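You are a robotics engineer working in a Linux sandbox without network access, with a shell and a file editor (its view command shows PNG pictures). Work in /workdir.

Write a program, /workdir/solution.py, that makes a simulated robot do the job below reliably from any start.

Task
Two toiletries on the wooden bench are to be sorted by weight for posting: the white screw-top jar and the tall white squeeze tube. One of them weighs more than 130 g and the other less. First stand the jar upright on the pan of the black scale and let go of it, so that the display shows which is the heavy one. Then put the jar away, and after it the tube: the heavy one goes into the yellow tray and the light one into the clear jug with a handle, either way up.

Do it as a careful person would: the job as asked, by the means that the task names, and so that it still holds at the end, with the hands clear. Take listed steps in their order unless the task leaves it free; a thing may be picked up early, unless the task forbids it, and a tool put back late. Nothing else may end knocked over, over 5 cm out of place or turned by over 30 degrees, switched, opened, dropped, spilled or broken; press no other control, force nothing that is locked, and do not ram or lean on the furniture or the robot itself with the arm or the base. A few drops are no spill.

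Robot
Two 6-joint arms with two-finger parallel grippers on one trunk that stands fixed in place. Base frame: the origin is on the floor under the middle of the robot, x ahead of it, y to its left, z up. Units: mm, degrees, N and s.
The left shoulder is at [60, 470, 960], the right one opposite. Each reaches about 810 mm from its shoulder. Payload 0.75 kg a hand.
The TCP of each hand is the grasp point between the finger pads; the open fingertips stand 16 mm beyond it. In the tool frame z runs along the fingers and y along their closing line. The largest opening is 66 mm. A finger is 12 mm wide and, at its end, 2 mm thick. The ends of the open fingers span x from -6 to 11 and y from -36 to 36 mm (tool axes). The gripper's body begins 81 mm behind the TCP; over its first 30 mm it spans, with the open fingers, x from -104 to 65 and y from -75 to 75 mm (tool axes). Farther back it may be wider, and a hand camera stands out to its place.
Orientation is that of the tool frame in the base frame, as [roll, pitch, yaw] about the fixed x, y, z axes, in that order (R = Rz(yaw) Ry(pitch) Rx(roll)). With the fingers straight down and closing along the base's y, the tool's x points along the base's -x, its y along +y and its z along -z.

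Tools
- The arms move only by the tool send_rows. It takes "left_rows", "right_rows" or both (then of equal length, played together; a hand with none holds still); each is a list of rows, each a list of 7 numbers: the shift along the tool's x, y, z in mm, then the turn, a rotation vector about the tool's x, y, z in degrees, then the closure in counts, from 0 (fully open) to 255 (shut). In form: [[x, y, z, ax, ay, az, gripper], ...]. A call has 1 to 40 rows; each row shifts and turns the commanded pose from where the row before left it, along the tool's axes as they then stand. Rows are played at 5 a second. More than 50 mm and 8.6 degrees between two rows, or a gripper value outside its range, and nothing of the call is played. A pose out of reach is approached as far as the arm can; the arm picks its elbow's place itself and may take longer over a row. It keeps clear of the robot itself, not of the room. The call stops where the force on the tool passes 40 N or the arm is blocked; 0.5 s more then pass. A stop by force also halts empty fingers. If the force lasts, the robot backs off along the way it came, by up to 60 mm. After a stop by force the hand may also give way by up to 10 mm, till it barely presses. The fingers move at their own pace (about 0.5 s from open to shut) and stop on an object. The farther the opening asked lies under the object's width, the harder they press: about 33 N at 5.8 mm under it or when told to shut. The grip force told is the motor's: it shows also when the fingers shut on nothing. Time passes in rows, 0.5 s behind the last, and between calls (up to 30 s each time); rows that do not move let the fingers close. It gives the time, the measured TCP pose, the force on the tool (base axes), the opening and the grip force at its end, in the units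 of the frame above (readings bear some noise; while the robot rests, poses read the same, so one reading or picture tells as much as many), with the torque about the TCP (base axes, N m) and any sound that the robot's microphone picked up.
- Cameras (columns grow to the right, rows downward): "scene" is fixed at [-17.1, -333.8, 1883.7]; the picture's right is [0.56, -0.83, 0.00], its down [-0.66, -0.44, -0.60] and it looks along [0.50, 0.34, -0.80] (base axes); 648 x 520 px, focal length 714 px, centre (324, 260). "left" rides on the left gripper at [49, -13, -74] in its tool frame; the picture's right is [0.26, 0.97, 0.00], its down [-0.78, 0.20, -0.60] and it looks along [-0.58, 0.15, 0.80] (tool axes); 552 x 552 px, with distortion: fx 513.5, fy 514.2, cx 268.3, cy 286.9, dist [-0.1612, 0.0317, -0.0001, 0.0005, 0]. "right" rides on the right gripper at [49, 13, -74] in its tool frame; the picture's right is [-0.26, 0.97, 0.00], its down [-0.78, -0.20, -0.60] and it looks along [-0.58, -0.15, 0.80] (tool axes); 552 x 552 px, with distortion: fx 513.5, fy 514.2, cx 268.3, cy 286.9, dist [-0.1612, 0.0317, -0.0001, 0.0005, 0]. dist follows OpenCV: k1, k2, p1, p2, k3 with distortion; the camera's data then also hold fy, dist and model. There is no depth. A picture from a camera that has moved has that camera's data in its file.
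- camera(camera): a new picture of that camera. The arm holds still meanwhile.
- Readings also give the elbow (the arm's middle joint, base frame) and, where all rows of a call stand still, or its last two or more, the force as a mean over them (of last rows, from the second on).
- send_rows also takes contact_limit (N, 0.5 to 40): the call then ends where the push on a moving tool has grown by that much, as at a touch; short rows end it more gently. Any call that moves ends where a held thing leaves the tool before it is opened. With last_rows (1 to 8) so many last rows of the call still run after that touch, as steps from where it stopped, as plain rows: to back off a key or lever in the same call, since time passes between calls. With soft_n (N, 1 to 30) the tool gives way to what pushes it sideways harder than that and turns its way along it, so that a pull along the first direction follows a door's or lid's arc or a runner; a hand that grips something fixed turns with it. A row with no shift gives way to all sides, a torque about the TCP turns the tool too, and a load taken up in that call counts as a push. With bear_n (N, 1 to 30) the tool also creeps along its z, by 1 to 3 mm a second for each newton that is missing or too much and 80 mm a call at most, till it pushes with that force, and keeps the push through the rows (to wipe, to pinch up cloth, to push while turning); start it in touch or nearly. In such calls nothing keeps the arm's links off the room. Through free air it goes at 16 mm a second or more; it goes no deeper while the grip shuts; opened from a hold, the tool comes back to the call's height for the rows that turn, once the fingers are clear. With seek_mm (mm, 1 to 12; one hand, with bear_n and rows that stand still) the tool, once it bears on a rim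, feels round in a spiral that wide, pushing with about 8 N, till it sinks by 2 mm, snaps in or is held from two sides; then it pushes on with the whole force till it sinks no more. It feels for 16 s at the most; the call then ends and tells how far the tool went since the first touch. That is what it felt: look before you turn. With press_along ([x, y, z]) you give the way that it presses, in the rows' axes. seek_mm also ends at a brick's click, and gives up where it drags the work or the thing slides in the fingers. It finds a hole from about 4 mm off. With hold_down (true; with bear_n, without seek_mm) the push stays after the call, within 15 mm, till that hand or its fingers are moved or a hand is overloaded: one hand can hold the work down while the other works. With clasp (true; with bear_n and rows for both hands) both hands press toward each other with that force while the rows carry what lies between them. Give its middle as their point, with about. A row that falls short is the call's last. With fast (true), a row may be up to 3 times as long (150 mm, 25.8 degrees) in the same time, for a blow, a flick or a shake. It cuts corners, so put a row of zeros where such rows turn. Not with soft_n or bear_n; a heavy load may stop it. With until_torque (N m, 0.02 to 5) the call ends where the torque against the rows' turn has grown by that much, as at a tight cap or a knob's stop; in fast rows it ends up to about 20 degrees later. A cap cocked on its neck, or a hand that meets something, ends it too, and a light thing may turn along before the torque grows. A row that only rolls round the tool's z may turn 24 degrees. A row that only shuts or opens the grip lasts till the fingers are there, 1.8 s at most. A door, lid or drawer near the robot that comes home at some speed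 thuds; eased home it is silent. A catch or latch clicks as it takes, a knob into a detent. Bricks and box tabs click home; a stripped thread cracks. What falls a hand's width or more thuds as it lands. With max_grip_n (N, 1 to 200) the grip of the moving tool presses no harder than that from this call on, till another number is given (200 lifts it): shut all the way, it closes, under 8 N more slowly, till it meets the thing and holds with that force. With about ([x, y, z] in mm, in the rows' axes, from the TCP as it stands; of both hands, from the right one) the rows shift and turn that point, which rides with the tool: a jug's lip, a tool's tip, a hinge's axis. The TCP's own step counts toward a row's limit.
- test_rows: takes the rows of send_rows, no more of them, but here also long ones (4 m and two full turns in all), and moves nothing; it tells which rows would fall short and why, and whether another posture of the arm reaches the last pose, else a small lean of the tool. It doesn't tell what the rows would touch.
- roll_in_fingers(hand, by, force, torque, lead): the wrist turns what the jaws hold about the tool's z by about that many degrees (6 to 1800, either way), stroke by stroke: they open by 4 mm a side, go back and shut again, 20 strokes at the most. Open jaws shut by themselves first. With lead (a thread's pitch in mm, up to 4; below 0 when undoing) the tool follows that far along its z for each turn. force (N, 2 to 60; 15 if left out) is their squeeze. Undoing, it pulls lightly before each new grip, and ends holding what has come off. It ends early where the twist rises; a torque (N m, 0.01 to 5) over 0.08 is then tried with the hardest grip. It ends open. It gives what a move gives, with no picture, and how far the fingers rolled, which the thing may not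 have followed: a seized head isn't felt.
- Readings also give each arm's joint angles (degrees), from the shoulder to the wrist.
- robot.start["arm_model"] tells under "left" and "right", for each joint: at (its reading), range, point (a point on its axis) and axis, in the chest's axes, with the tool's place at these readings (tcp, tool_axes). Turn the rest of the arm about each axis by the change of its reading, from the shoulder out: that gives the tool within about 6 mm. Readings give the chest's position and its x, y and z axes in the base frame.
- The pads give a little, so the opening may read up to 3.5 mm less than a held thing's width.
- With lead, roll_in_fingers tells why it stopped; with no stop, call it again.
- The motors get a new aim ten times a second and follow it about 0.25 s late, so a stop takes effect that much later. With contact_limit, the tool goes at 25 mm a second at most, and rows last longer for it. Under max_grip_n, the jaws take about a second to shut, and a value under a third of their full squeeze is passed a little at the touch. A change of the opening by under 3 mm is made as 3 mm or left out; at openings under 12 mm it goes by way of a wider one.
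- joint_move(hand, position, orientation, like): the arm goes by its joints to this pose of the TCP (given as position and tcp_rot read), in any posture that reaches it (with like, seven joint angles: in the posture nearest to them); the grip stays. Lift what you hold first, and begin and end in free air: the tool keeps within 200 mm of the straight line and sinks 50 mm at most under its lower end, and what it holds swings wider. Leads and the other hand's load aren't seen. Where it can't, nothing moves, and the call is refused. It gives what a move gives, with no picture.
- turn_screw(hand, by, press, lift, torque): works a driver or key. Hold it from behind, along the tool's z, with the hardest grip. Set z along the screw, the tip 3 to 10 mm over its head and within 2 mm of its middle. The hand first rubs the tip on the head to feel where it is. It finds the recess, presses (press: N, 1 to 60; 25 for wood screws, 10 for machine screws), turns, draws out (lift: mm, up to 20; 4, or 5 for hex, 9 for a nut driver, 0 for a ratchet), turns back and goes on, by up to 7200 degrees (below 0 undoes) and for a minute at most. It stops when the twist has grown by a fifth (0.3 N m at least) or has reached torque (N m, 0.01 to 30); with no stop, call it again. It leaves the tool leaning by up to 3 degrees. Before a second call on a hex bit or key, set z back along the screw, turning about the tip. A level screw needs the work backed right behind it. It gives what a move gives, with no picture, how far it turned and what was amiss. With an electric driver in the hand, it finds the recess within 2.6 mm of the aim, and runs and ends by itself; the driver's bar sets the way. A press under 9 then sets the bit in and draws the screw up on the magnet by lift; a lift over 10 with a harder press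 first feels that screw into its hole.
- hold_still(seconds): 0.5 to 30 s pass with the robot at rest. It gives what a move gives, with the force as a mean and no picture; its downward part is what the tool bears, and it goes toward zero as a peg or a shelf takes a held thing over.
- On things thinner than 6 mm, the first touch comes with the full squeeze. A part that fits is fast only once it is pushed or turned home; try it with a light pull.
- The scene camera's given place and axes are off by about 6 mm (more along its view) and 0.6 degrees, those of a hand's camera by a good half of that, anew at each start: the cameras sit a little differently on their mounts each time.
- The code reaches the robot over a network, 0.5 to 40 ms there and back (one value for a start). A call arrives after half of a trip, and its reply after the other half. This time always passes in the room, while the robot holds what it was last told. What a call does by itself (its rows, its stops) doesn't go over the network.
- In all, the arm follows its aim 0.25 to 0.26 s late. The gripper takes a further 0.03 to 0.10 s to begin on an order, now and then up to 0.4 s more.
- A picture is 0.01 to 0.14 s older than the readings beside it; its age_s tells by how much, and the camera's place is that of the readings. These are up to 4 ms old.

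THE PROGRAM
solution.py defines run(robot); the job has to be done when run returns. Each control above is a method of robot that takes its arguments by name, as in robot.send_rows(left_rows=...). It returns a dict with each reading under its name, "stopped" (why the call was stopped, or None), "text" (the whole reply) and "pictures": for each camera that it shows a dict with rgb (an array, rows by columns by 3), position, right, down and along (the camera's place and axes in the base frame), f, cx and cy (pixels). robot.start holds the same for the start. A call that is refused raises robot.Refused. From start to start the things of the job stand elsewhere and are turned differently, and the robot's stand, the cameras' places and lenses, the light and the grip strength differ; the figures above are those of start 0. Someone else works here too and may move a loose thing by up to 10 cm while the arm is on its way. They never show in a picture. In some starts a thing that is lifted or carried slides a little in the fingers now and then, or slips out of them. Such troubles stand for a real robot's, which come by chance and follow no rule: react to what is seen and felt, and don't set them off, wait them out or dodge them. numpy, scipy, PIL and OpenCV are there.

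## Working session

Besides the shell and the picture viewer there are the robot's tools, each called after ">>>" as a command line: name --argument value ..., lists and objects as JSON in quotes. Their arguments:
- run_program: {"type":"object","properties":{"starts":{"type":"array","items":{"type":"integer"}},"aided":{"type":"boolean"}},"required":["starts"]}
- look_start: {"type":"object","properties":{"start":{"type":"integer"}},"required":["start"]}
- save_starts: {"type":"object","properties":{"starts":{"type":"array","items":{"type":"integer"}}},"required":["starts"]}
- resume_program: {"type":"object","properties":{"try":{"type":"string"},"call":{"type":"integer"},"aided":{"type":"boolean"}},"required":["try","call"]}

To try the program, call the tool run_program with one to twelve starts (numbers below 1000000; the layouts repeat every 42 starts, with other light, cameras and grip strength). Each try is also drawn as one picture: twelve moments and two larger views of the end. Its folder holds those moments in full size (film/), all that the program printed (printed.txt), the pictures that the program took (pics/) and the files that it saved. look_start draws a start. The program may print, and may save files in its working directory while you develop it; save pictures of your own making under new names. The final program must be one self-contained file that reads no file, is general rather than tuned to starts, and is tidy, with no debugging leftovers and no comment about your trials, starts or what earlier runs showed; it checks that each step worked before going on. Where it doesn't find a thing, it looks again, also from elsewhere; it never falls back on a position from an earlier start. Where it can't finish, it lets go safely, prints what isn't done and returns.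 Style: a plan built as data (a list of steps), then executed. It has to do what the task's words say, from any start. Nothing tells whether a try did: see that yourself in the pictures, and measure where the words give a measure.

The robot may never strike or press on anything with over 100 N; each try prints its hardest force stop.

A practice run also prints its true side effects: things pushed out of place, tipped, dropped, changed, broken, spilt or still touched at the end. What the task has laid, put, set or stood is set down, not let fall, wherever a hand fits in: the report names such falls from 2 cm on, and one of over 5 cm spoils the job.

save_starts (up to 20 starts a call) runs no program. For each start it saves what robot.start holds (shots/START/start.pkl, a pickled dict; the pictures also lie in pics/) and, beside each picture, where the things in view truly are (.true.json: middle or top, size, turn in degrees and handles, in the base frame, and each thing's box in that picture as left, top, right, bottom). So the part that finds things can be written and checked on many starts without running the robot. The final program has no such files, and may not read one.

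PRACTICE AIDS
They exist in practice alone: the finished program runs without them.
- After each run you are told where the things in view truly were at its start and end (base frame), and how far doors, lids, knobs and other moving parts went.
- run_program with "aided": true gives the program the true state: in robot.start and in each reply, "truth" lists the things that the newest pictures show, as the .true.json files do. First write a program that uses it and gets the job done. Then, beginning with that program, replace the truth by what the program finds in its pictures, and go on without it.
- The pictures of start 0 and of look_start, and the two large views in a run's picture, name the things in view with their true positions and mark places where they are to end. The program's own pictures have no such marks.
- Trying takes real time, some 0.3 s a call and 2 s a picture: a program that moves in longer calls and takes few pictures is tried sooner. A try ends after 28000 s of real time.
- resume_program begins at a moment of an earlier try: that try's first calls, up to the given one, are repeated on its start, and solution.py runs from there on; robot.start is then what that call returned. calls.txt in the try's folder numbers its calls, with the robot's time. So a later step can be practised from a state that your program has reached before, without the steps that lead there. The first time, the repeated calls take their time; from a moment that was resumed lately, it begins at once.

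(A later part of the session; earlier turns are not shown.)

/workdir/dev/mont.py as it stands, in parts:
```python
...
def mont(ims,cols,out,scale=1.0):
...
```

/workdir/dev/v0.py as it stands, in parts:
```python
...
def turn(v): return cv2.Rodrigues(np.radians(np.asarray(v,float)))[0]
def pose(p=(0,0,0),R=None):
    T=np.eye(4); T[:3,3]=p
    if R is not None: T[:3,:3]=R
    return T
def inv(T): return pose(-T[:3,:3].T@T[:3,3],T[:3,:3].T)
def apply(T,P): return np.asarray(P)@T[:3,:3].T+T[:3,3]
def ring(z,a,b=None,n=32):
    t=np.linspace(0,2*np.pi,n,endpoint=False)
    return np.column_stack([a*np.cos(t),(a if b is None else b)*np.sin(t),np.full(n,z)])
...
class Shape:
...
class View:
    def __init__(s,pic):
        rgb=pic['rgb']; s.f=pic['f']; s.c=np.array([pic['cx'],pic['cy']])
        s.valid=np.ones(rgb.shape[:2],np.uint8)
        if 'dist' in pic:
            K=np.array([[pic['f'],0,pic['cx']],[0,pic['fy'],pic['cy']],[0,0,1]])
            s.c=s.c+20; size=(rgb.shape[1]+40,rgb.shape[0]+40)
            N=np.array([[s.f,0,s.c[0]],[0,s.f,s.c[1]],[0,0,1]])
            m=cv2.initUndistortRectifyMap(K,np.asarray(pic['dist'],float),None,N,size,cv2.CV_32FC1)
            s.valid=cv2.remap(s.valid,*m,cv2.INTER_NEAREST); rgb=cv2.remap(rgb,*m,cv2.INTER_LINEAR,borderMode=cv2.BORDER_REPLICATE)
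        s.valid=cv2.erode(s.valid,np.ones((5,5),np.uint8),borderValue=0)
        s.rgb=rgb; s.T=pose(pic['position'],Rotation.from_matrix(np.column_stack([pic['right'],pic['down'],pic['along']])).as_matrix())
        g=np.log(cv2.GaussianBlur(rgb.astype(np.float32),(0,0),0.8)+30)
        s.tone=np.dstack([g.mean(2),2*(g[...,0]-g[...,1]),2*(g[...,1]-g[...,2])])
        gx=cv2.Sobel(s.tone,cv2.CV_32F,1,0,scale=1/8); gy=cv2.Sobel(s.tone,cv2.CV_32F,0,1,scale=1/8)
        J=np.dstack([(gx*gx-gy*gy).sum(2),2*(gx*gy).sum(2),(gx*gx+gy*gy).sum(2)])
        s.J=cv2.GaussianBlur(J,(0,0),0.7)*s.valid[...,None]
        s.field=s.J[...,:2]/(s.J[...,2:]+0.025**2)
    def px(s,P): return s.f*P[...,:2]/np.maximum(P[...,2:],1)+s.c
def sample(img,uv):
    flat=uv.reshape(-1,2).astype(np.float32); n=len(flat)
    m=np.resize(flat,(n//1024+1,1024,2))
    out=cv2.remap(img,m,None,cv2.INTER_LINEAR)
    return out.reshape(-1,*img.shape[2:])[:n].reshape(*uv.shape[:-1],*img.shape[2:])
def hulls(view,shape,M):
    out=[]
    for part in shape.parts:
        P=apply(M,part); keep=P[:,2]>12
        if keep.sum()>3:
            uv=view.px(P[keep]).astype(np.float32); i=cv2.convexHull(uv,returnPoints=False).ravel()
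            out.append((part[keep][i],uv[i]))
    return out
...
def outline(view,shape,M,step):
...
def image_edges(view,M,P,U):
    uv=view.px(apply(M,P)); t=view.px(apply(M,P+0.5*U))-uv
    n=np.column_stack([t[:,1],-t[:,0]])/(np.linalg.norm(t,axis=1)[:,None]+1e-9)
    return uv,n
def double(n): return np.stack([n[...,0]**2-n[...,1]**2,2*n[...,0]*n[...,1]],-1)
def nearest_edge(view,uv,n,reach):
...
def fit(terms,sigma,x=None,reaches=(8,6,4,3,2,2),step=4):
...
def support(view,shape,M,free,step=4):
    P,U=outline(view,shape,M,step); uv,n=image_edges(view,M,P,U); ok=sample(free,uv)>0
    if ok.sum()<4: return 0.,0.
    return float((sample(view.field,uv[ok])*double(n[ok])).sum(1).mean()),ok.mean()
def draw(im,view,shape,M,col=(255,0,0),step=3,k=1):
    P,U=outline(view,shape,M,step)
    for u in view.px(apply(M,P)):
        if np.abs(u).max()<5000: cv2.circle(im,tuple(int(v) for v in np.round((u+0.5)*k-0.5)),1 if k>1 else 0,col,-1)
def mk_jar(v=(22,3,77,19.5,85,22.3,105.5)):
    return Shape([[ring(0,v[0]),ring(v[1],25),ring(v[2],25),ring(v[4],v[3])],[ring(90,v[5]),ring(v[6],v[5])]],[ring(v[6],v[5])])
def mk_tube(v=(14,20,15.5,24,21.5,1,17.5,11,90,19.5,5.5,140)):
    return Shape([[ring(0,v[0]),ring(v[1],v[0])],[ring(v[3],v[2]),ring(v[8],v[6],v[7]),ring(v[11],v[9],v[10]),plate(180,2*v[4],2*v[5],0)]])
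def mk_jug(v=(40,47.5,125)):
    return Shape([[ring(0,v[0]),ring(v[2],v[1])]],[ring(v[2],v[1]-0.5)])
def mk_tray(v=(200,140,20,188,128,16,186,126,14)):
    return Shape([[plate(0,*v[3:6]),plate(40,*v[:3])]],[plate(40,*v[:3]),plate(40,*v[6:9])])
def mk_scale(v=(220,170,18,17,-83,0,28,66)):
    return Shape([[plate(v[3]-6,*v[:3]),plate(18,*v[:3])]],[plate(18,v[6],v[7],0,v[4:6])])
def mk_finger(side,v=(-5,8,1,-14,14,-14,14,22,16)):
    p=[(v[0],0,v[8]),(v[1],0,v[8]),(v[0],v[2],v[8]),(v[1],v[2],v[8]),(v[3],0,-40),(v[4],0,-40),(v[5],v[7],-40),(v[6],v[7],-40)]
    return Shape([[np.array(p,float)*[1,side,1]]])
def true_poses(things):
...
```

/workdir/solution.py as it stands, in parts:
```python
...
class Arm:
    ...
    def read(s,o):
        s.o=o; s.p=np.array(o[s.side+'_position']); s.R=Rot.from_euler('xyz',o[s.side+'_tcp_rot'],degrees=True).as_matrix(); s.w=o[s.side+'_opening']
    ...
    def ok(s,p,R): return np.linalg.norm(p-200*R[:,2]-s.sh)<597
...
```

View /workdir/dev/m1.png

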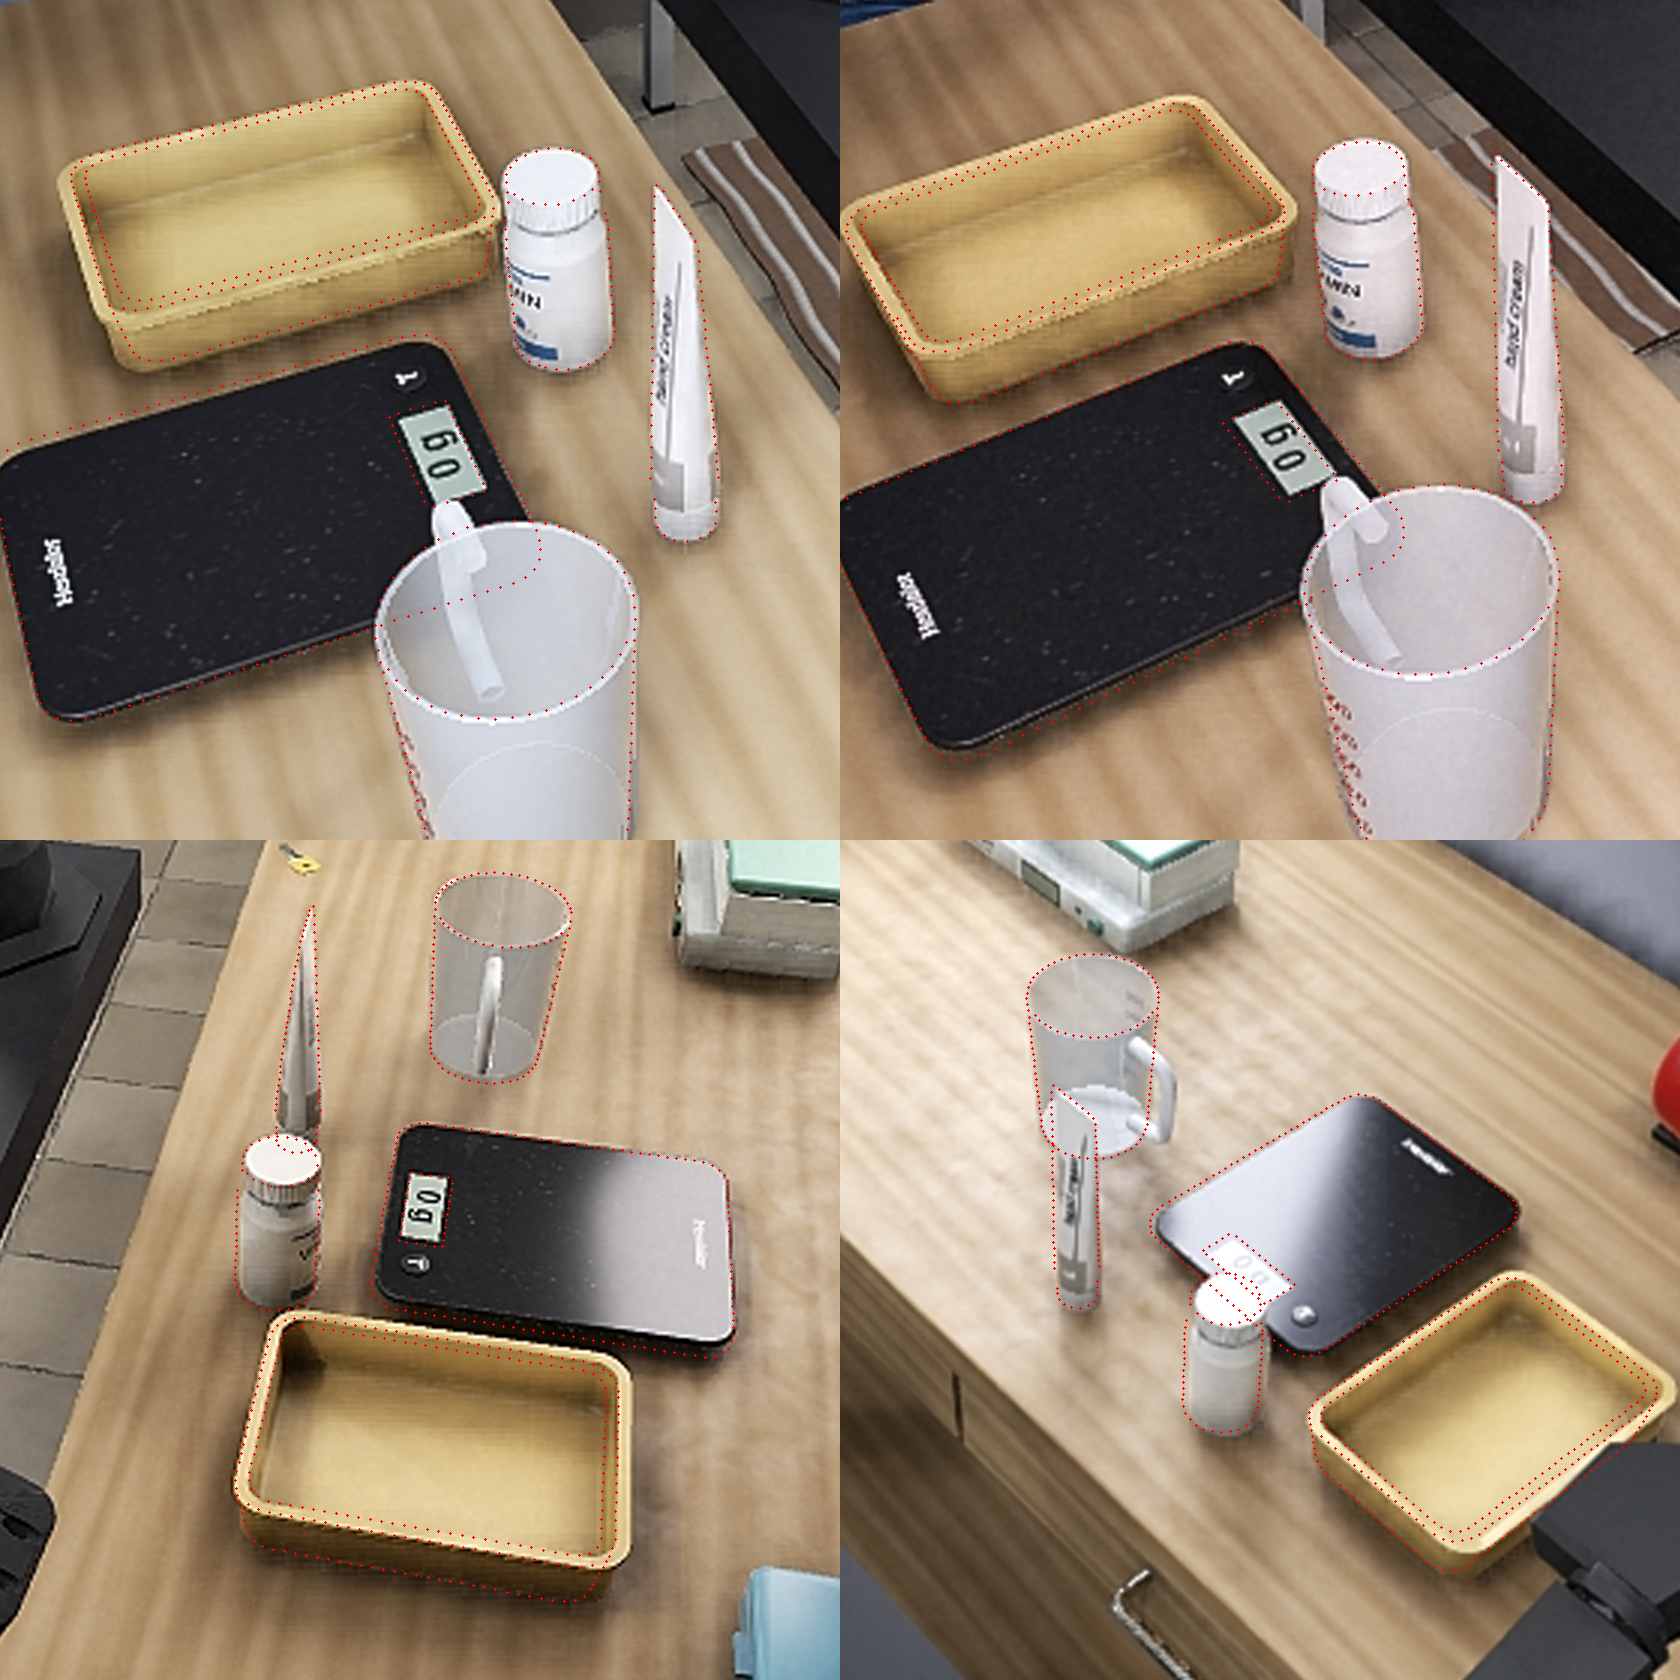

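```bash
cd /workdir; cat >> dev/v0.py <<'E'
def soft_field(view,s):
    t=cv2.GaussianBlur(view.tone,(0,0),s)
    gx=cv2.Sobel(t,cv2.CV_32F,1,0,scale=s/8); gy=cv2.Sobel(t,cv2.CV_32F,0,1,scale=s/8)
    J=np.dstack([(gx*gx-gy*gy).sum(2),2*(gx*gy).sum(2),(gx*gx+gy*gy).sum(2)])
    return J[...,:2]/(J[...,2:]+0.05**2)
def finger_mask(view,E,w,grow=25):
    m=view.valid.copy()
    for side in (1,-1):
        sh=mk_finger(side); sh.parts[0][4:,2]-=30; sh.parts[0][4:,1]*=1.5
        for _,poly in hulls(view,sh,inv(E)@pose([0,side*w/2,0])):
            p=np.round(poly).astype(np.int32); cv2.fillConvexPoly(m,p,0); cv2.polylines(m,[p],True,0,2*grow)
    return m
def register(view,tcp,S,T,free,x0,sig,span=7):
    def cam(x):
        C=pose(tcp+x0[:3]+x[:3])@pose(R=turn(x[3:6])@turn(x0[3:]))@pose(-tcp)
        return inv(C@view.T)
    F=soft_field(view,4)*free[...,None]; c0=cam(np.zeros(6))
    P=[];Q=[]
    for n in T:
        M=c0@T[n]; p,u=outline(view,S[n],M,5); P.append(apply(M,p)); Q.append(apply(M,p+.5*u))
    P,Q=np.vstack(P),np.vstack(Q); uv=view.px(P); k=(np.abs(uv-view.c)<380).all(1); P,Q=P[k],Q[k]
    g=np.arange(-span,span+.1,0.7); G=np.array(np.meshgrid(g,g,np.arange(-6,6.1,2))).reshape(3,-1).T
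    Rs=Rotation.from_rotvec(np.radians(G)).as_matrix()
    uv=view.px(np.einsum('kij,nj->kni',Rs,P)); t=view.px(np.einsum('kij,nj->kni',Rs,Q))-uv; t/=np.linalg.norm(t,axis=2,keepdims=True)+1e-9
    sc=-(sample(F,uv)*double(t)).sum((1,2)); best=None; used=[]
    terms=[(view,S[n],(lambda x,n=n: cam(x)@T[n]),free) for n in T]
    for i in np.argsort(-sc)[:200]:
        if any(np.linalg.norm((G[i]-u)*[1,1,.4])<1.8 for u in used): continue
        used.append(G[i]); Rc=inv(c0)[:3,:3]; r=-Rc@G[i]; arm=inv(c0)[:3,3]-tcp-x0[:3]
        x=fit(terms,sig,np.r_[arm-turn(r)@arm,r],reaches=(20,14,10,7,5,3,2,2))
        s=0
        for n in T:
            a,b=support(view,S[n],cam(x)@T[n],free); s+=a*b*len(outline(view,S[n],cam(x)@T[n],4)[0])
        if best is None or s>best[0]: best=(s,x)
        if len(used)>=4: break
    x=best[1]
    return best[0],np.r_[x0[:3]+x[:3],np.degrees(Rotation.from_matrix(turn(x[3:])@turn(x0[3:])).as_rotvec())],cam(x)
E
cat > dev/t2.py <<'E'
import sys,pickle,json,glob,time; sys.path.insert(0,'dev')
from v0 import *; from mont import mont
np.set_printoptions(precision=1,suppress=True,linewidth=200)
S=dict(jar=mk_jar(),tube=mk_tube(),jug=mk_jug(),tray=mk_tray(),scale=mk_scale())
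data=[]
for i in range(0,60,2):
    s=pickle.load(open(f'shots/{i}/start.pkl','rb')); v=View(s['pictures']['scene'])
    T=true_poses(json.load(open(f'shots/{i}/pics/000_scene.true.json'))['things'])
    cam=lambda x: inv(v.T@pose(x[:3],turn(x[3:6])))
    x=fit([(v,S[n],(lambda x,n=n: cam(x)@T[n]),v.valid) for n in S],[4,4,8,.6,.6,.6],reaches=(20,14,10,6,4,3,2,2))
    data.append((s['pictures']['scene'],T,cam(x),v.valid))
for f in ['runs/005_start2/log.pkl','runs/005_start7/log.pkl','runs/005_start6/log.pkl']:
    LOG,MOV=pickle.load(open(f,'rb'))
    for l in LOG:
        if l['cam']=='scene' or not l['tag'].startswith(('pre','display','back','near')): continue
        v=View(l['pic']); T=true_poses(l['truth'].values()); tool=pose(l['p'],l['R'])
        free=finger_mask(v,inv(tool)@v.T,l['w'])
        sc,x,c=register(v,l['p'],S,T,free,np.zeros(6),[8,8,8,4,4,4])
        print(f[9:15],l['cam'][0],l['tag'][:11].ljust(11),int(sc),x[:3],x[3:],'tool',l['R'].T@x[:3],l['R'].T@x[3:],np.round(l['q'])[[0,1,3,4,5,6]].astype(int))
        if sc>90: data.append((l['pic'],T,c,free))
pickle.dump(data,open('dev/cal.pkl','wb'))
E
time python3 dev/t2.py
```

```text
start2 r pre vitamin 189 [-3.7  3.8 -3.4] [-1.1 -2.3  1.1] tool [2.2 5.3 2.6] [ 0.7 -0.6 -2.6] [ 50  -3 114  -1  20   0]
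start2 r near vitami 115 [-3.4  4.6 -2.6] [-1.4 -0.6  0.8] tool [1.  5.6 2.7] [ 0.2  0.7 -1.6] [ 50   6 109  -1  16   0]
start2 r back vitami 82 [ 1.7  5.5 -5.7] [-1.  -2.4  1.7] tool [0.9 2.8 7.5] [ 0.3 -1.  -2.9] [43 26 65  1 41 -2]
start2 l display     389 [-1.4  1.8  3.9] [ 0.9 -1.8 -0.7] tool [ 1.5 -0.6 -4.2] [-1.9  0.2  1. ] [ 37  33  33   5 106 -31]
start2 r pre vitamin 98 [-0.5  4.4 -4.2] [-1.3 -2.8  1.5] tool [1.1 3.5 4.9] [ 0.9 -1.1 -3. ] [44 26 66 -1 43  0]
start2 r near vitami 73 [-0.9  4.5 -3.5] [-1.1 -2.5  1.3] tool [0.8 4.  4.2] [ 0.8 -1.1 -2.7] [44 39 51 -1 43  0]
start2 r back vitami 107 [-0.2 -7.  -8.8] [ 2.7 -1.7  0.8] tool [ 9.1 -5.8  3.2] [-1.5 -2.9  0.4] [ 17 -16 123  23  30 -31]
start2 l pre hand cr 404 [-1.3  3.2  8.4] [ 1.7 -2.5 -0.9] tool [-1.1 -1.  -9. ] [-1.9  1.5  2. ] [ 36  11  68  21  82 -48]
start2 l near hand c 374 [-2.4  3.2  5.6] [ 1.5 -2.8 -1.2] tool [ 0.3 -2.1 -6.6] [-2.   1.2  2.4] [ 39  12  73  21  74 -48]
start2 l back hand c 91 [-1.   1.3 -0.4] [ 0.5 -2.1  0.3] tool [ 1.5  0.6 -0.4] [-1.5 -1.6  0.4] [28  7 66  0 80 -1]
start7 r pre vitamin 189 [-7.7  3.3  3.8] [ 2.9  1.  -2.6] tool [-1.4  8.  -4.3] [ 0.3 -1.6  3.7] [ 50  -3 113  -1  20   1]
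start7 r near vitami 147 [-4.6  5.5  1.6] [ 3.9  1.2 -2.2] tool [-2.1  7.1 -0.1] [-0.5 -2.3  4.1] [ 50   6 109  -2  16   2]
start7 r back vitami 75 [ 0.3  5.3 -0.3] [ 4.4  0.5 -1.4] tool [-2.4  3.6  3.1] [-1.3 -2.7  3.5] [43 26 64  0 41 -1]
start7 l display     389 [-2.  -3.7 -0.8] [-0.3 -0.2  1.7] tool [-2.6 -3.1  1.3] [-0.4 -0.3 -1.7] [ 37  32  34   5 106 -31]
start7 r pre vitamin 79 [-2.3  5.3  0.6] [ 4.1  0.1 -1.4] tool [-1.8  5.4  1.1] [-1.  -2.7  3.2] [44 29 67  0 36  0]
start7 r near vitami 58 [-0.7  6.5  1.6] [ 3.8  0.7 -1.9] tool [-3.8  5.2  2. ] [-0.7 -2.1  3.7] [44 37 56 -1 38  0]
start7 r back vitami 127 [ 7.7  4.3 -6.5] [ 3.  -0.3 -4. ] tool [-0.8 -0.6 10.9] [ 1.5 -1.9  4.4] [ 16 -18 126  29  26 -37]
start7 l pre hand cr 389 [-3.6 -8.7  0. ] [-0.  -0.5  2.3] tool [-7.4 -4.4  3.9] [-1.5 -0.  -1.8] [ 36  10  69  21  82 -48]
start7 l near hand c 372 [-4.1 -1.8 10.8] [1.  0.1 1.6] tool [-6.5 -4.2 -8.8] [-0.7  1.  -1.4] [ 39  12  74  21  74 -48]
start7 l back hand c 88 [ 0.5 -5.1 -2.3] [-1.5 -1.   2. ] tool [-1.5 -4.2  3.3] [-0.2 -1.6 -2.2] [28  9 64  0 80  0]
start6 r pre vitamin 208 [1.9 2.9 1.3] [-0.  -1.7  0.9] tool [-3.2  0.4  1.8] [ 0.1 -1.1 -1.6] [ 50  -3 114  -1  20   1]
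start6 r near vitami 139 [-0.1  1.5  0.5] [-0.1 -1.6  0.1] tool [-1.1  1.   0.5] [ 0.8 -0.9 -1.1] [ 50   6 109  -1  16   1]
start6 r back vitami 79 [ 6.1  4.8 -3. ] [ 0.3 -1.9  2.2] tool [-3.  -0.7  7.8] [-0.8 -1.6 -2.3] [44 26 65  0 41  0]
start6 l display     383 [ 1.3 -9.1  0. ] [ 2.3 -3.  -1.2] tool [-8.9 -2.   1.4] [-3.4  1.1  1.8] [ 37  32  36   5 105 -31]
start6 r pre vitamin 83 [6.3 4.9 0.3] [-0.  -1.7  1.8] tool [-5.5 -0.8  5.8] [-0.5 -1.2 -2.1] [44 29 67 -1 36  0]
start6 r near vitami 62 [ 4.2  2.8 -0.7] [ 0.3 -1.9  2.2] tool [-2.7 -0.9  4.2] [-0.9 -1.6 -2.3] [44 37 56 -1 37  0]
start6 r back vitami 99 [3.5 2.2 0. ] [-1.4 -1.1  1.4] tool [-2.8 -0.1  3.2] [ 0.1 -0.2 -2.3] [ 17 -19 127  28  26 -36]
start6 l pre hand cr 411 [ -0.7 -10.2   6. ] [ 3.4 -4.  -1.3] tool [-11.7  -1.5  -0.4] [-3.2  3.   3.2] [ 36  10  69  21  81 -48]
start6 l near hand c 371 [ -0.4 -15.5  -3.2] [ 2.6 -4.4 -1.2] tool [-12.   -1.8  10.2] [-3.5  2.2  3.3] [ 39  12  74  21  74 -48]
start6 l back hand c 87 [-0.  -3.1 -0.7] [ 1.7 -5.  -3.6] tool [-1.  -2.8  1.3] [-1.9 -3.6  4.9] [28  7 66  0 80 -1]
real	0m14.638s
user	0m14.256s
sys	0m0.810s
```

```bash
cd /workdir; cat > dev/t3.py <<'E'
import sys,pickle,json,glob,time; sys.path.insert(0,'dev')
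from v0 import *; import v0
np.set_printoptions(precision=1,suppress=True,linewidth=200)
data=[[View(p),T,c,f] for p,T,c,f in pickle.load(open('dev/cal.pkl','rb'))]
MK=dict(jar=mk_jar,tube=mk_tube,jug=mk_jug,tray=mk_tray,scale=mk_scale)
V={n:np.array(MK[n].__defaults__[0],float) for n in MK}
V['tray'][:2]+=6; V['tray'][6:8]+=4
def score(n,v):
    sh=MK[n](v); t=0;w=0
    for view,T,c,free in data:
        if n not in T: continue
        P,U=outline(view,sh,c@T[n],4); uv,nn=image_edges(view,c@T[n],P,U); ok=sample(free,uv)>0
        if ok.sum()<5: continue
        J=sample(view.J,uv[ok]); s=(J[:,:2]*double(nn[ok])).sum(1)/(J[:,2]+0.05**2)
        t+=s.sum(); w+=ok.sum()
    return t/w
for it in range(4):
    for n in MK:
        best=score(n,V[n])
        for j in range(len(V[n])):
            for d in ([3,-3,1.5,-1.5] if it<1 else [])+[.7,-.7,.3,-.3]:
                while True:
                    v=V[n].copy(); v[j]+=d; s=score(n,v)
                    if s>best+2e-4: best=s; V[n]=v
                    else: break
        if it==3: print(n,round(best,3),V[n])
    S={n:MK[n](V[n]) for n in MK}
    for d in data:
        view,T,c,free=d
        cam=lambda x: pose(x[:3],turn(x[3:]))@c
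        x=fit([(view,S[n],(lambda x,n=n: cam(x)@T[n]),free) for n in T],[8,8,8,2,2,2],reaches=(6,4,3,2,2)); d[2]=cam(x)
E
time python3 dev/t3.py
cat > dev/t4.py <<'E'
import sys,pickle,json,glob,time; sys.path.insert(0,'dev')
from v0 import *; from mont import mont
np.set_printoptions(precision=1,suppress=True,linewidth=200)
# fingers: groups share one camera offset
groups=[]
for i in range(0,60,3):
    s=pickle.load(open(f'shots/{i}/start.pkl','rb'))
    for side in('left','right'):
        v=View(s['pictures'][side]); tool=pose(s[side+'_position'],Rotation.from_euler('xyz',s[side+'_tcp_rot'],degrees=True).as_matrix())
        groups.append([[(v,s[side+'_opening'])],inv(tool)@v.T,np.zeros(3)])
LOG,_=pickle.load(open('runs/005_start2/log.pkl','rb'))
ls=[l for l in LOG if l['cam']=='left']; l=ls[0]; E=inv(pose(l['p'],l['R']))@View(l['pic']).T
ims=[]
for l in (ls[0],ls[5]):
    v=View(l['pic']); im=(255*(v.rgb/255.)**.6).astype(np.uint8).copy()
    for sd in(1,-1): draw(im,v,mk_finger(sd),inv(E)@pose([0,sd*l['w']/2,0]),step=1)
    ims.append(im)
for g in groups[:2]:
    v,w=g[0][0]; im=(255*(v.rgb/255.)**.6).astype(np.uint8).copy()
    for sd in(1,-1): draw(im,v,mk_finger(sd),inv(g[1])@pose([0,sd*w/2,0]),step=1)
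    ims.append(im)
mont(ims,2,'dev/m1.png')
E
python3 dev/t4.py
```

```text
jar 0.682 [ 21.7   4.7  71.   21.3  93.7  22.3 105.5]
tube 0.679 [ 14.3  20.3  15.9  19.4  17.1   1.   18.4  11.   88.6  20.    5.5 140. ]
jug 0.482 [ 39.2  47.2 123.6]
tray 0.738 [202.2 143.4  16.3 189.  128.5  10.  196.6 136.6  14.7]
scale 0.775 [216.5 163.8  17.2  19.5 -86.    0.9  25.8  61. ]
real	0m22.602s
user	0m22.137s
sys	0m0.700s
```

View /workdir/dev/m1.png

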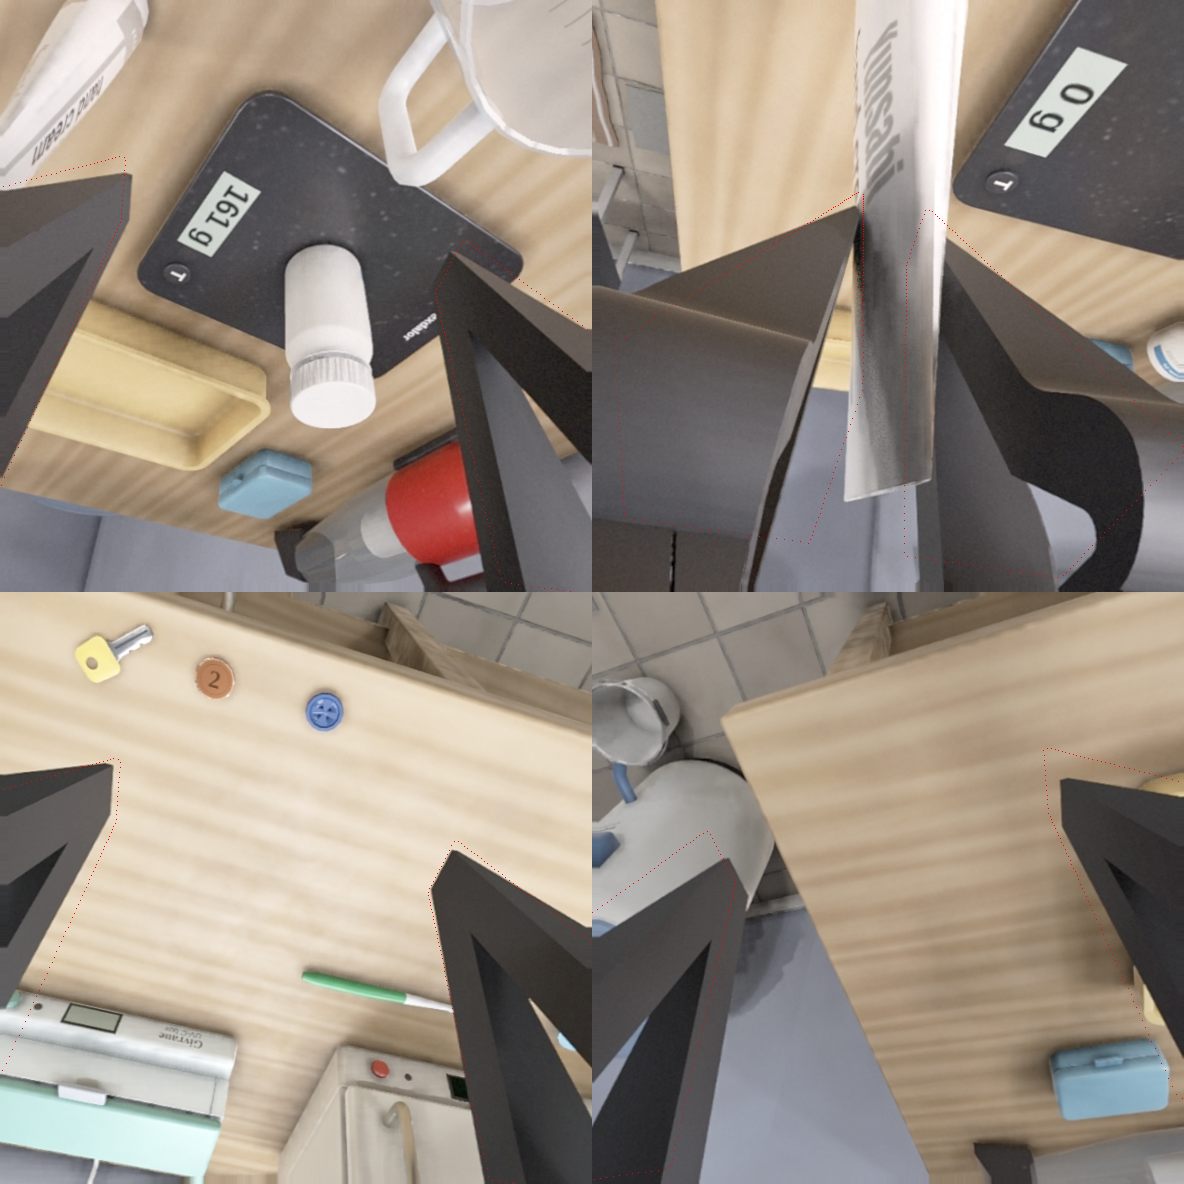

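```bash
cd /workdir; cat > dev/t5.py <<'E'
import sys,pickle,json,glob,time; sys.path.insert(0,'dev')
from v0 import *; from mont import mont
np.set_printoptions(precision=1,suppress=True,linewidth=200)
S=dict(jar=mk_jar(),tube=mk_tube(),jug=mk_jug((39.5,47.5,124.5)),tray=mk_tray((205,145,18,189,129,10,190,130,11)),scale=mk_scale((218,167,17,18,-86,0,26,61)))
log=pickle.load(open('runs/004_start2/log.pkl','rb'))
T=true_poses(json.load(open('shots/2/pics/000_scene.true.json'))['things'])
def rect(v,M,z,hx,hy,k=3):
    xs,ys=np.meshgrid(np.arange(-hx,hx,1/k),np.arange(hy,-hy,-1/k))
    im=sample(v.rgb,v.px(apply(M,np.dstack([xs,ys,0*xs+z])))).copy()
    for a in range(-hx,hx+1,10):
        for b in range(-hy,hy+1,10): cv2.circle(im,((a+hx)*k,(hy-b)*k),1 if a%50 or b%50 else 3,(255,0,0),-1)
    return im
ims=[]
for j,n,z in [(0,'tray',40),(7,'tray',40),(0,'scale',18),(11,'scale',18)]:
    c,o=log[j]; v=View(o['pictures'][c]); E=pose([48.5,13*(1 if c=='right' else -1),-74],np.array([[-.256,.967,0],[-.776,-.205,-.597],[-.577,-.153,.802]]).T*[[1],[1 if c=='right' else -1],[1]]*[1 if c=='right' else -1,1,1])
    tool=v.T@inv(E); sc,x,C=register(v,tool[:3,3],S,T,finger_mask(v,E,66),np.zeros(6),[8,8,8,4,4,4]); print(c,sc,x)
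    ims.append(rect(v,C@T[n],z,130,100))
mont(ims,2,'dev/m1.png')
E
python3 dev/t5.py
```

```text
right 438.9073975733638 [  6.8   4.6 -11.3  -2.1  -2.3  -1.2]
right 285.3870721877411 [  4.3   3.  -10.8  -1.9  -3.   -0.2]
right 438.9073975733638 [  6.8   4.6 -11.3  -2.1  -2.3  -1.2]
left 384.9510515226033 [-2.9  4.3  4.3  1.5 -3.2 -1.6]
```

View /workdir/dev/m1.png

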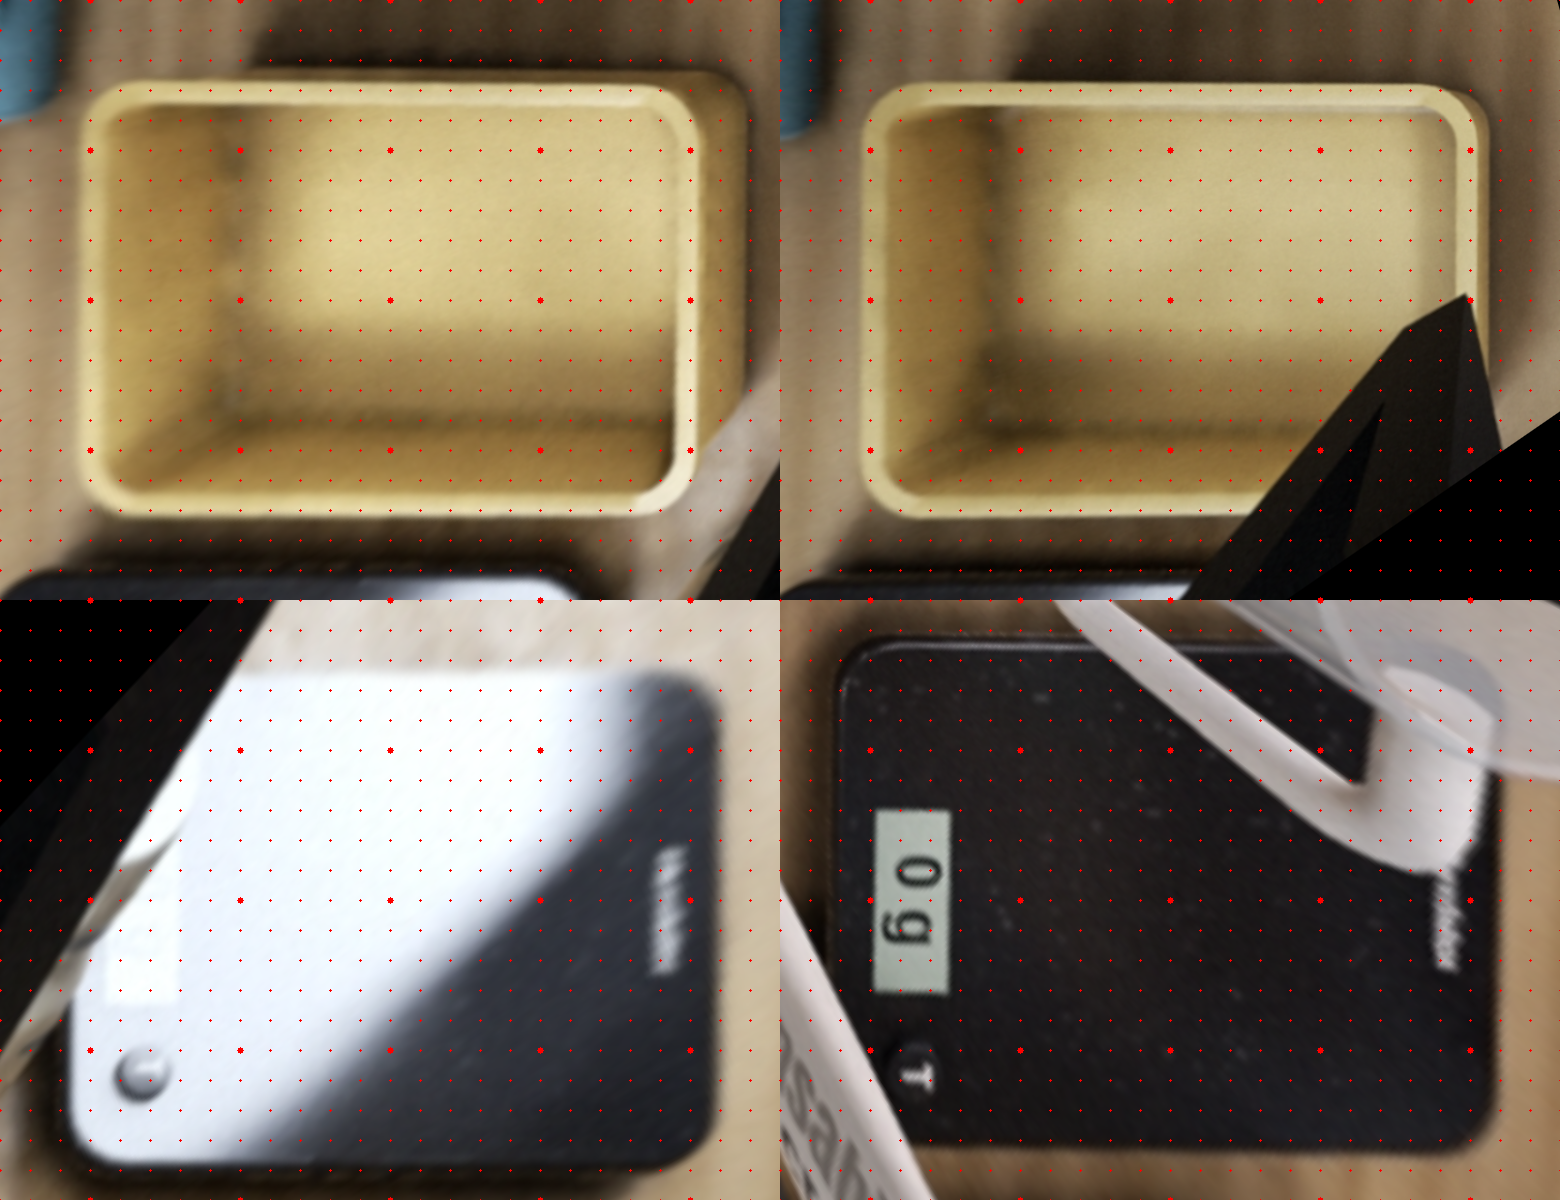

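```bash
cd /workdir; python3 - <<'E'
s=open('dev/v0.py').read()
s=s.replace("g=np.log(cv2.GaussianBlur(rgb.astype(np.float32),(0,0),0.8)+30)","g=cv2.GaussianBlur(rgb.astype(np.float32),(0,0),0.8)/160")
s=s.replace("def mk_jar(v=(22,3,77,19.5,85,22.3,105.5)):","def mk_jar(v=(22,4,74,20,84,22.4,105.7)):").replace("[ring(90,v[5]),","[ring(86.5,v[5]),")
s=s.replace("def mk_tube(v=(14,20,15.5,24,21.5,1,17.5,11,90,19.5,5.5,140)):","def mk_tube(v=(14.3,20,15.6,21,21.5,1,18.4,11,90,20,5.5,140)):")
s=s.replace("def mk_jug(v=(40,47.5,125)):","def mk_jug(v=(39.5,47.5,124.5)):")
s=s.replace("def mk_tray(v=(200,140,20,188,128,16,186,126,14)):","def mk_tray(v=(205,145,18,189,129,10,190,130,11)):")
s=s.replace("def mk_scale(v=(220,170,18,17,-83,0,28,66)):","def mk_scale(v=(219,169,17,17,-86,0,25.5,61)):")
s=s.replace("v=(-5,8,1,-14,14,-14,14,22,16)","v=(-5,7,0.5,-10,15,-10,15,22,15)")
open('dev/v0.py','w').write(s)
s=open('dev/t3.py').read()
s=s.replace("V['tray'][:2]+=6; V['tray'][6:8]+=4\n","").replace("([3,-3,1.5,-1.5] if it<1 else [])+","").replace("best+2e-4","best+6e-4")
open('dev/t3.py','w').write(s)
E
python3 dev/t2.py >/dev/null; python3 dev/t3.py
cat > dev/t4.py <<'E'
import sys,pickle,json,glob,time; sys.path.insert(0,'dev')
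from v0 import *; from mont import mont
from scipy.optimize import least_squares
np.set_printoptions(precision=2,suppress=True,linewidth=200)
groups=[]
for i in range(0,60):
    s=pickle.load(open(f'shots/{i}/start.pkl','rb'))
    for side in('left','right'):
        v=View(s['pictures'][side]); tool=pose(s[side+'_position'],Rotation.from_euler('xyz',s[side+'_tcp_rot'],degrees=True).as_matrix())
        del v.tone,v.field
        groups.append([v,s[side+'_opening'],inv(tool)@v.T,np.zeros(3),side])
V=np.array(mk_finger.__defaults__[0],float)
def M(g,x,sd): return inv(pose(x)@g[2])@pose([0,sd*g[1]/2,0])
for it in range(7):
    obs=[]
    for g in groups:
        v=g[0]
        if it==0:
            F=soft_field(View.__new__(View),4) if False else None
        terms=[(v,mk_finger(sd,V),(lambda x,sd=sd:M(g,x,sd)),v.valid) for sd in(1,-1)]
        g[3]=fit(terms,[4,4,4],g[3],reaches=(40,30,20,12,8,5,3) if it<3 else (6,4,3,2),step=2)
    X=np.array([g[3] for g in groups]); m=np.median(X,0)
    # shape step: coordinate search on summed edge distance
    def cost(V):
        t=0
        for g in groups[::3]:
            for sd in(1,-1):
                m_=M(g,g[3],sd); P,U=outline(g[0],mk_finger(sd,V),m_,2); k=P[:,2]>-30; P,U=P[k],U[k]; uv,n=image_edges(g[0],m_,P,U); ok=sample(g[0].valid,uv)>0
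                d,q=nearest_edge(g[0],uv[ok],n[ok],8); t+=np.mean(np.minimum(np.abs(d),6))
        return t/len(groups[::3])/2
    best=cost(V)
    for j in [0,1,3,4,6,7]:
        for d in (1,-1,.3,-.3):
            while True:
                v=V.copy(); v[j]+=d; v[5]=v[3]; c=cost(v)
                if c<best-1e-3: best=c;V=v
                else: break
    print(it,best,V,'mean',m,'std',X.std(0),'L',np.median(X[::2],0),'R',np.median(X[1::2],0))
E
time python3 dev/t4.py
```

```text
jar 0.723 [ 22.    4.   70.5  19.7  84.   22.4 105.7]
tube 0.729 [ 14.3  19.3  15.9  21.   17.3   0.7  17.7  10.7  90.   20.    5.5 140. ]
jug 0.57 [ 39.5  47.2 124.5]
tray 0.729 [206.4 147.1  18.  191.1 129.7  10.  191.4 133.1  11. ]
scale 0.715 [216.2 165.5  17.   19.1 -86.   -0.7  25.5  61. ]
0 2.0958861117729644 [ -5.    7.    0.5 -10.   15.  -10.   16.3  21.3  15. ] mean [-2.4  -0.39 -0.95] std [2.73 2.22 2.66] L [-2.42  0.38 -0.72] R [-2.27 -1.33 -1.36]
1 1.9434737875113526 [ -5.    7.    0.5 -10.   15.  -10.   17.3  20.3  15. ] mean [-2.22 -0.36 -0.98] std [2.81 2.27 2.73] L [-2.25  0.44 -0.6 ] R [-2.17 -1.29 -1.18]
2 1.8506573333089122 [ -5.    7.    0.5 -10.   15.  -10.   17.6  21.6  15. ] mean [-2.1  -0.41 -1.11] std [2.8  2.31 2.74] L [-2.09  0.47 -0.68] R [-2.11 -1.31 -1.2 ]
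3 1.7333006928359684 [ -5.    7.    0.5 -10.   15.  -10.   17.9  21.3  15. ] mean [-1.97 -0.4  -0.94] std [2.8  2.32 2.76] L [-1.94  0.44 -0.84] R [-1.99 -1.28 -0.94]
4 1.70987139067899 [ -5.    7.    0.5 -10.   15.  -10.   18.2  21.   15. ] mean [-1.93 -0.41 -0.91] std [2.8  2.33 2.76] L [-1.9   0.45 -0.83] R [-1.94 -1.28 -0.91]
5 1.6635744119983573 [ -5.    7.    0.5 -10.   15.  -10.   18.5  20.7  15. ] mean [-1.88 -0.42 -0.9 ] std [2.8  2.33 2.79] L [-1.86  0.41 -0.8 ] R [-1.89 -1.27 -0.9 ]
6 1.643026867482099 [ -5.    7.    0.5 -10.   15.  -10.   18.5  21.   15. ] mean [-1.83 -0.43 -0.86] std [2.8  2.34 2.77] L [-1.82  0.4  -0.76] R [-1.84 -1.26 -0.86]
real	0m14.365s
user	0m14.077s
sys	0m0.606s
```

```bash
cd /workdir; cat > dev/t6.py <<'E'
import sys,pickle,json,glob,time; sys.path.insert(0,'dev')
from v0 import *; from mont import mont
np.set_printoptions(precision=2,suppress=True,linewidth=200)
groups=[]
for i in range(0,60):
    s=pickle.load(open(f'shots/{i}/start.pkl','rb'))
    for side in('left','right'):
        v=View(s['pictures'][side]); tool=pose(s[side+'_position'],Rotation.from_euler('xyz',s[side+'_tcp_rot'],degrees=True).as_matrix())
        del v.tone,v.field
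        groups.append([v,s[side+'_opening'],inv(tool)@v.T,np.zeros(6),side])
V=np.array([[-3.2,0,16],[8.8,0,16],[8.8,.5,16],[-3.2,.5,16],[-8.2,0,-40],[17,0,-40],[20.3,21,-40],[-8.2,21,-40]],float)
V0=V.copy()
def fs(sd,V): return Shape([[V*[1,sd,1]]])
def M(g,x,sd): return inv(pose(x[:3])@g[2]@pose(R=turn(x[3:])))@pose([0,sd*g[1]/2,0])
sig=np.array([3,3,3,.35,.35,.35])
for it in range(8):
    Hs=np.zeros((24,24)); b=np.zeros(24); res=[]
    for g in groups:
        v=g[0]
        g[3]=fit([(v,fs(sd,V),(lambda x,sd=sd:M(g,x,sd)),v.valid) for sd in(1,-1)],sig,g[3],reaches=(40,30,20,12,8,5,3) if it<2 else (6,4,3),step=2)
        A=[];B=[];D=[]
        for sd in(1,-1):
            m=M(g,g[3],sd); P=V*[1,sd,1]; idx=cv2.convexHull(v.px(apply(m,P)).astype(np.float32),returnPoints=False).ravel()
            for i,j in zip(idx,np.roll(idx,-1)):
                L=np.linalg.norm(P[j]-P[i])
                if L<4 or (i>3 and j>3): continue
                t=np.arange(1,L-.5,1.5)[:,None]/L; p=P[i]*(1-t)+P[j]*t; uv,n=image_edges(v,m,p,(P[j]-P[i])/L); ok=sample(v.valid,uv)>0
                if ok.sum()<2: continue
                t,p,uv,n=t[ok],p[ok],uv[ok],n[ok]; d,q=nearest_edge(v,uv,n,10); w=q/np.sqrt(1+(d/3)**2)*0.5
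                a=np.zeros((len(p),8,3))
                for k in range(3):
                    e=np.zeros(3); e[k]=.05*(sd if k==1 else 1); s=((v.px(apply(m,p+e))-uv)*n).sum(1)*20; a[:,i,k]=s*(1-t[:,0]); a[:,j,k]=s*t[:,0]
                A.append(a.reshape(-1,24)*w[:,None]); D.append(d*w); res+=list(d)
                B.append(np.column_stack([((v.px(apply(M(g,g[3]+e,sd),p))-uv)*n).sum(1)*20 for e in .05*np.eye(6)])*w[:,None])
        A,B,D=map(np.concatenate,(A,B,D)); C=np.linalg.inv(B.T@B+np.diag(sig**-2.))
        Hs+=A.T@A-A.T@B@C@B.T@A; b+=A.T@D-A.T@B@C@(B.T@D-g[3]/sig**2)
    pr=np.ones((8,3))*0.5; pr[4:,2]=1e4; pr[:2,1]=30; pr[:4,2]=30;pr=pr.ravel()
    V=V+np.linalg.solve(Hs+np.diag(pr),b-pr*(V-V0).ravel()).reshape(8,3)
    X=np.array([g[3] for g in groups]); print(it,np.median(np.abs(res)),X.mean(0),X.std(0))
print(V)
E
time python3 dev/t6.py
```

```text
0 0.6768068633971077 [-0.13 -0.31 -0.19  0.21  0.01 -0.05] [2.62 2.16 2.51 0.14 0.2  0.19]
1 0.2330233640795754 [ 0.27 -0.24  0.14 -0.04  0.   -0.03] [2.74 2.04 2.72 0.12 0.13 0.25]
2 0.23979998692824533 [ 0.41 -0.17  0.67 -0.16 -0.01 -0.02] [2.78 2.15 2.86 0.11 0.13 0.22]
3 0.09542689794842349 [ 0.29 -0.22  0.4   0.02  0.01 -0.01] [2.81 2.06 2.9  0.11 0.12 0.23]
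4 0.5003197095381284 [ 0.02 -0.18  1.68 -0.06 -0.03 -0.05] [2.77 2.15 2.67 0.1  0.12 0.2 ]
5 0.5269828327067014 [ 0.01 -0.17  1.66 -0.08 -0.04 -0.05] [2.77 2.16 2.72 0.1  0.11 0.2 ]
6 0.5780379544921169 [-0.05 -0.17  1.77 -0.07 -0.04 -0.05] [2.76 2.16 2.68 0.1  0.12 0.19]
7 0.6135060059751061 [-0.09 -0.18  1.91 -0.07 -0.03 -0.05] [2.75 2.16 2.62 0.1  0.14 0.18]
[[ -3.05  -0.17  15.88]
 [  8.85  -0.05  15.93]
 [  8.72   1.27  16.  ]
 [ -1.37  -0.18  15.99]
 [-20.16   4.83 -40.  ]
 [ 17.     0.   -40.  ]
 [ 20.71  23.3  -40.  ]
 [ -8.2   21.   -40.  ]]
real	0m14.350s
user	0m13.828s
sys	0m0.704s
```

```bash
cd /workdir; sed -i 's/^    X=np.array(\[g\[3\] for g in groups\]); print(it,np.median(np.abs(res)),X.mean(0),X.std(0))/    X=np.array([g[3] for g in groups]); print(it,np.median(np.abs(res)),X.mean(0),V[[0,1,2,4,5,6]].ravel())/; s/^V=np.array(.*/V=np.array([[-3.05,0,16],[8.85,0,16],[8.75,1,16],[-3,1,16],[-12,0,-40],[17,0,-40],[20.7,23.3,-40],[-8.2,21,-40]],float)/; s/pr\[:2,1\]=30; pr\[:4,2\]=30;/pr[:2,1]=1e4; pr[:4,2]=1e4; pr[3]=1e4;/; s/^print(V)//' dev/t6.py; python3 dev/t6.py
```

```text
0 1.0856842356685674 [-0.07 -0.29  1.72  0.02 -0.   -0.02] [ -1.78   0.    16.     8.85  -0.    16.     8.4    1.61  16.   -19.1    4.14 -40.    17.     0.   -40.    20.2   24.35 -40.  ]
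1 0.17886360719444283 [ 0.19 -0.29  0.09  0.08  0.01 -0.01] [ -1.55  -0.    16.     8.78   0.    16.     8.35   1.99  16.   -20.94   5.18 -40.    17.     0.   -40.    20.09  24.84 -40.  ]
2 0.09197583892340838 [ 0.31 -0.3  -0.05  0.02  0.01 -0.01] [ -1.63  -0.    16.     8.64   0.    16.     8.17   2.29  16.   -21.05   5.21 -40.    17.     0.   -40.    19.98  24.93 -40.  ]
3 0.08799190195357226 [ 0.24 -0.3  -0.06  0.01  0.02 -0.01] [ -1.6   -0.    16.     8.67   0.    16.     8.17   2.35  16.   -21.06   5.22 -40.    17.     0.   -40.    19.99  24.96 -40.  ]
4 0.08745850019402984 [ 0.26 -0.3  -0.06  0.01  0.01 -0.01] [ -1.63  -0.    16.     8.65   0.    16.     8.15   2.35  16.   -21.08   5.22 -40.    17.     0.   -40.    19.98  24.94 -40.  ]
5 0.08711882570145574 [ 0.24 -0.3  -0.06  0.01  0.01 -0.01] [ -1.6   -0.    16.     8.65   0.    16.     8.17   2.35  16.   -21.06   5.22 -40.    17.     0.   -40.    20.    24.95 -40.  ]
6 0.08757134079952536 [ 0.26 -0.3  -0.06  0.01  0.02 -0.01] [ -1.63  -0.    16.     8.65   0.    16.     8.15   2.34  16.   -21.08   5.22 -40.    17.     0.   -40.    19.97  24.95 -40.  ]
7 0.08750157717508539 [ 0.24 -0.3  -0.06  0.01  0.02 -0.01] [ -1.62  -0.    16.     8.66   0.    16.     8.16   2.35  16.   -21.07   5.22 -40.    17.     0.   -40.    19.99  24.95 -40.  ]
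```

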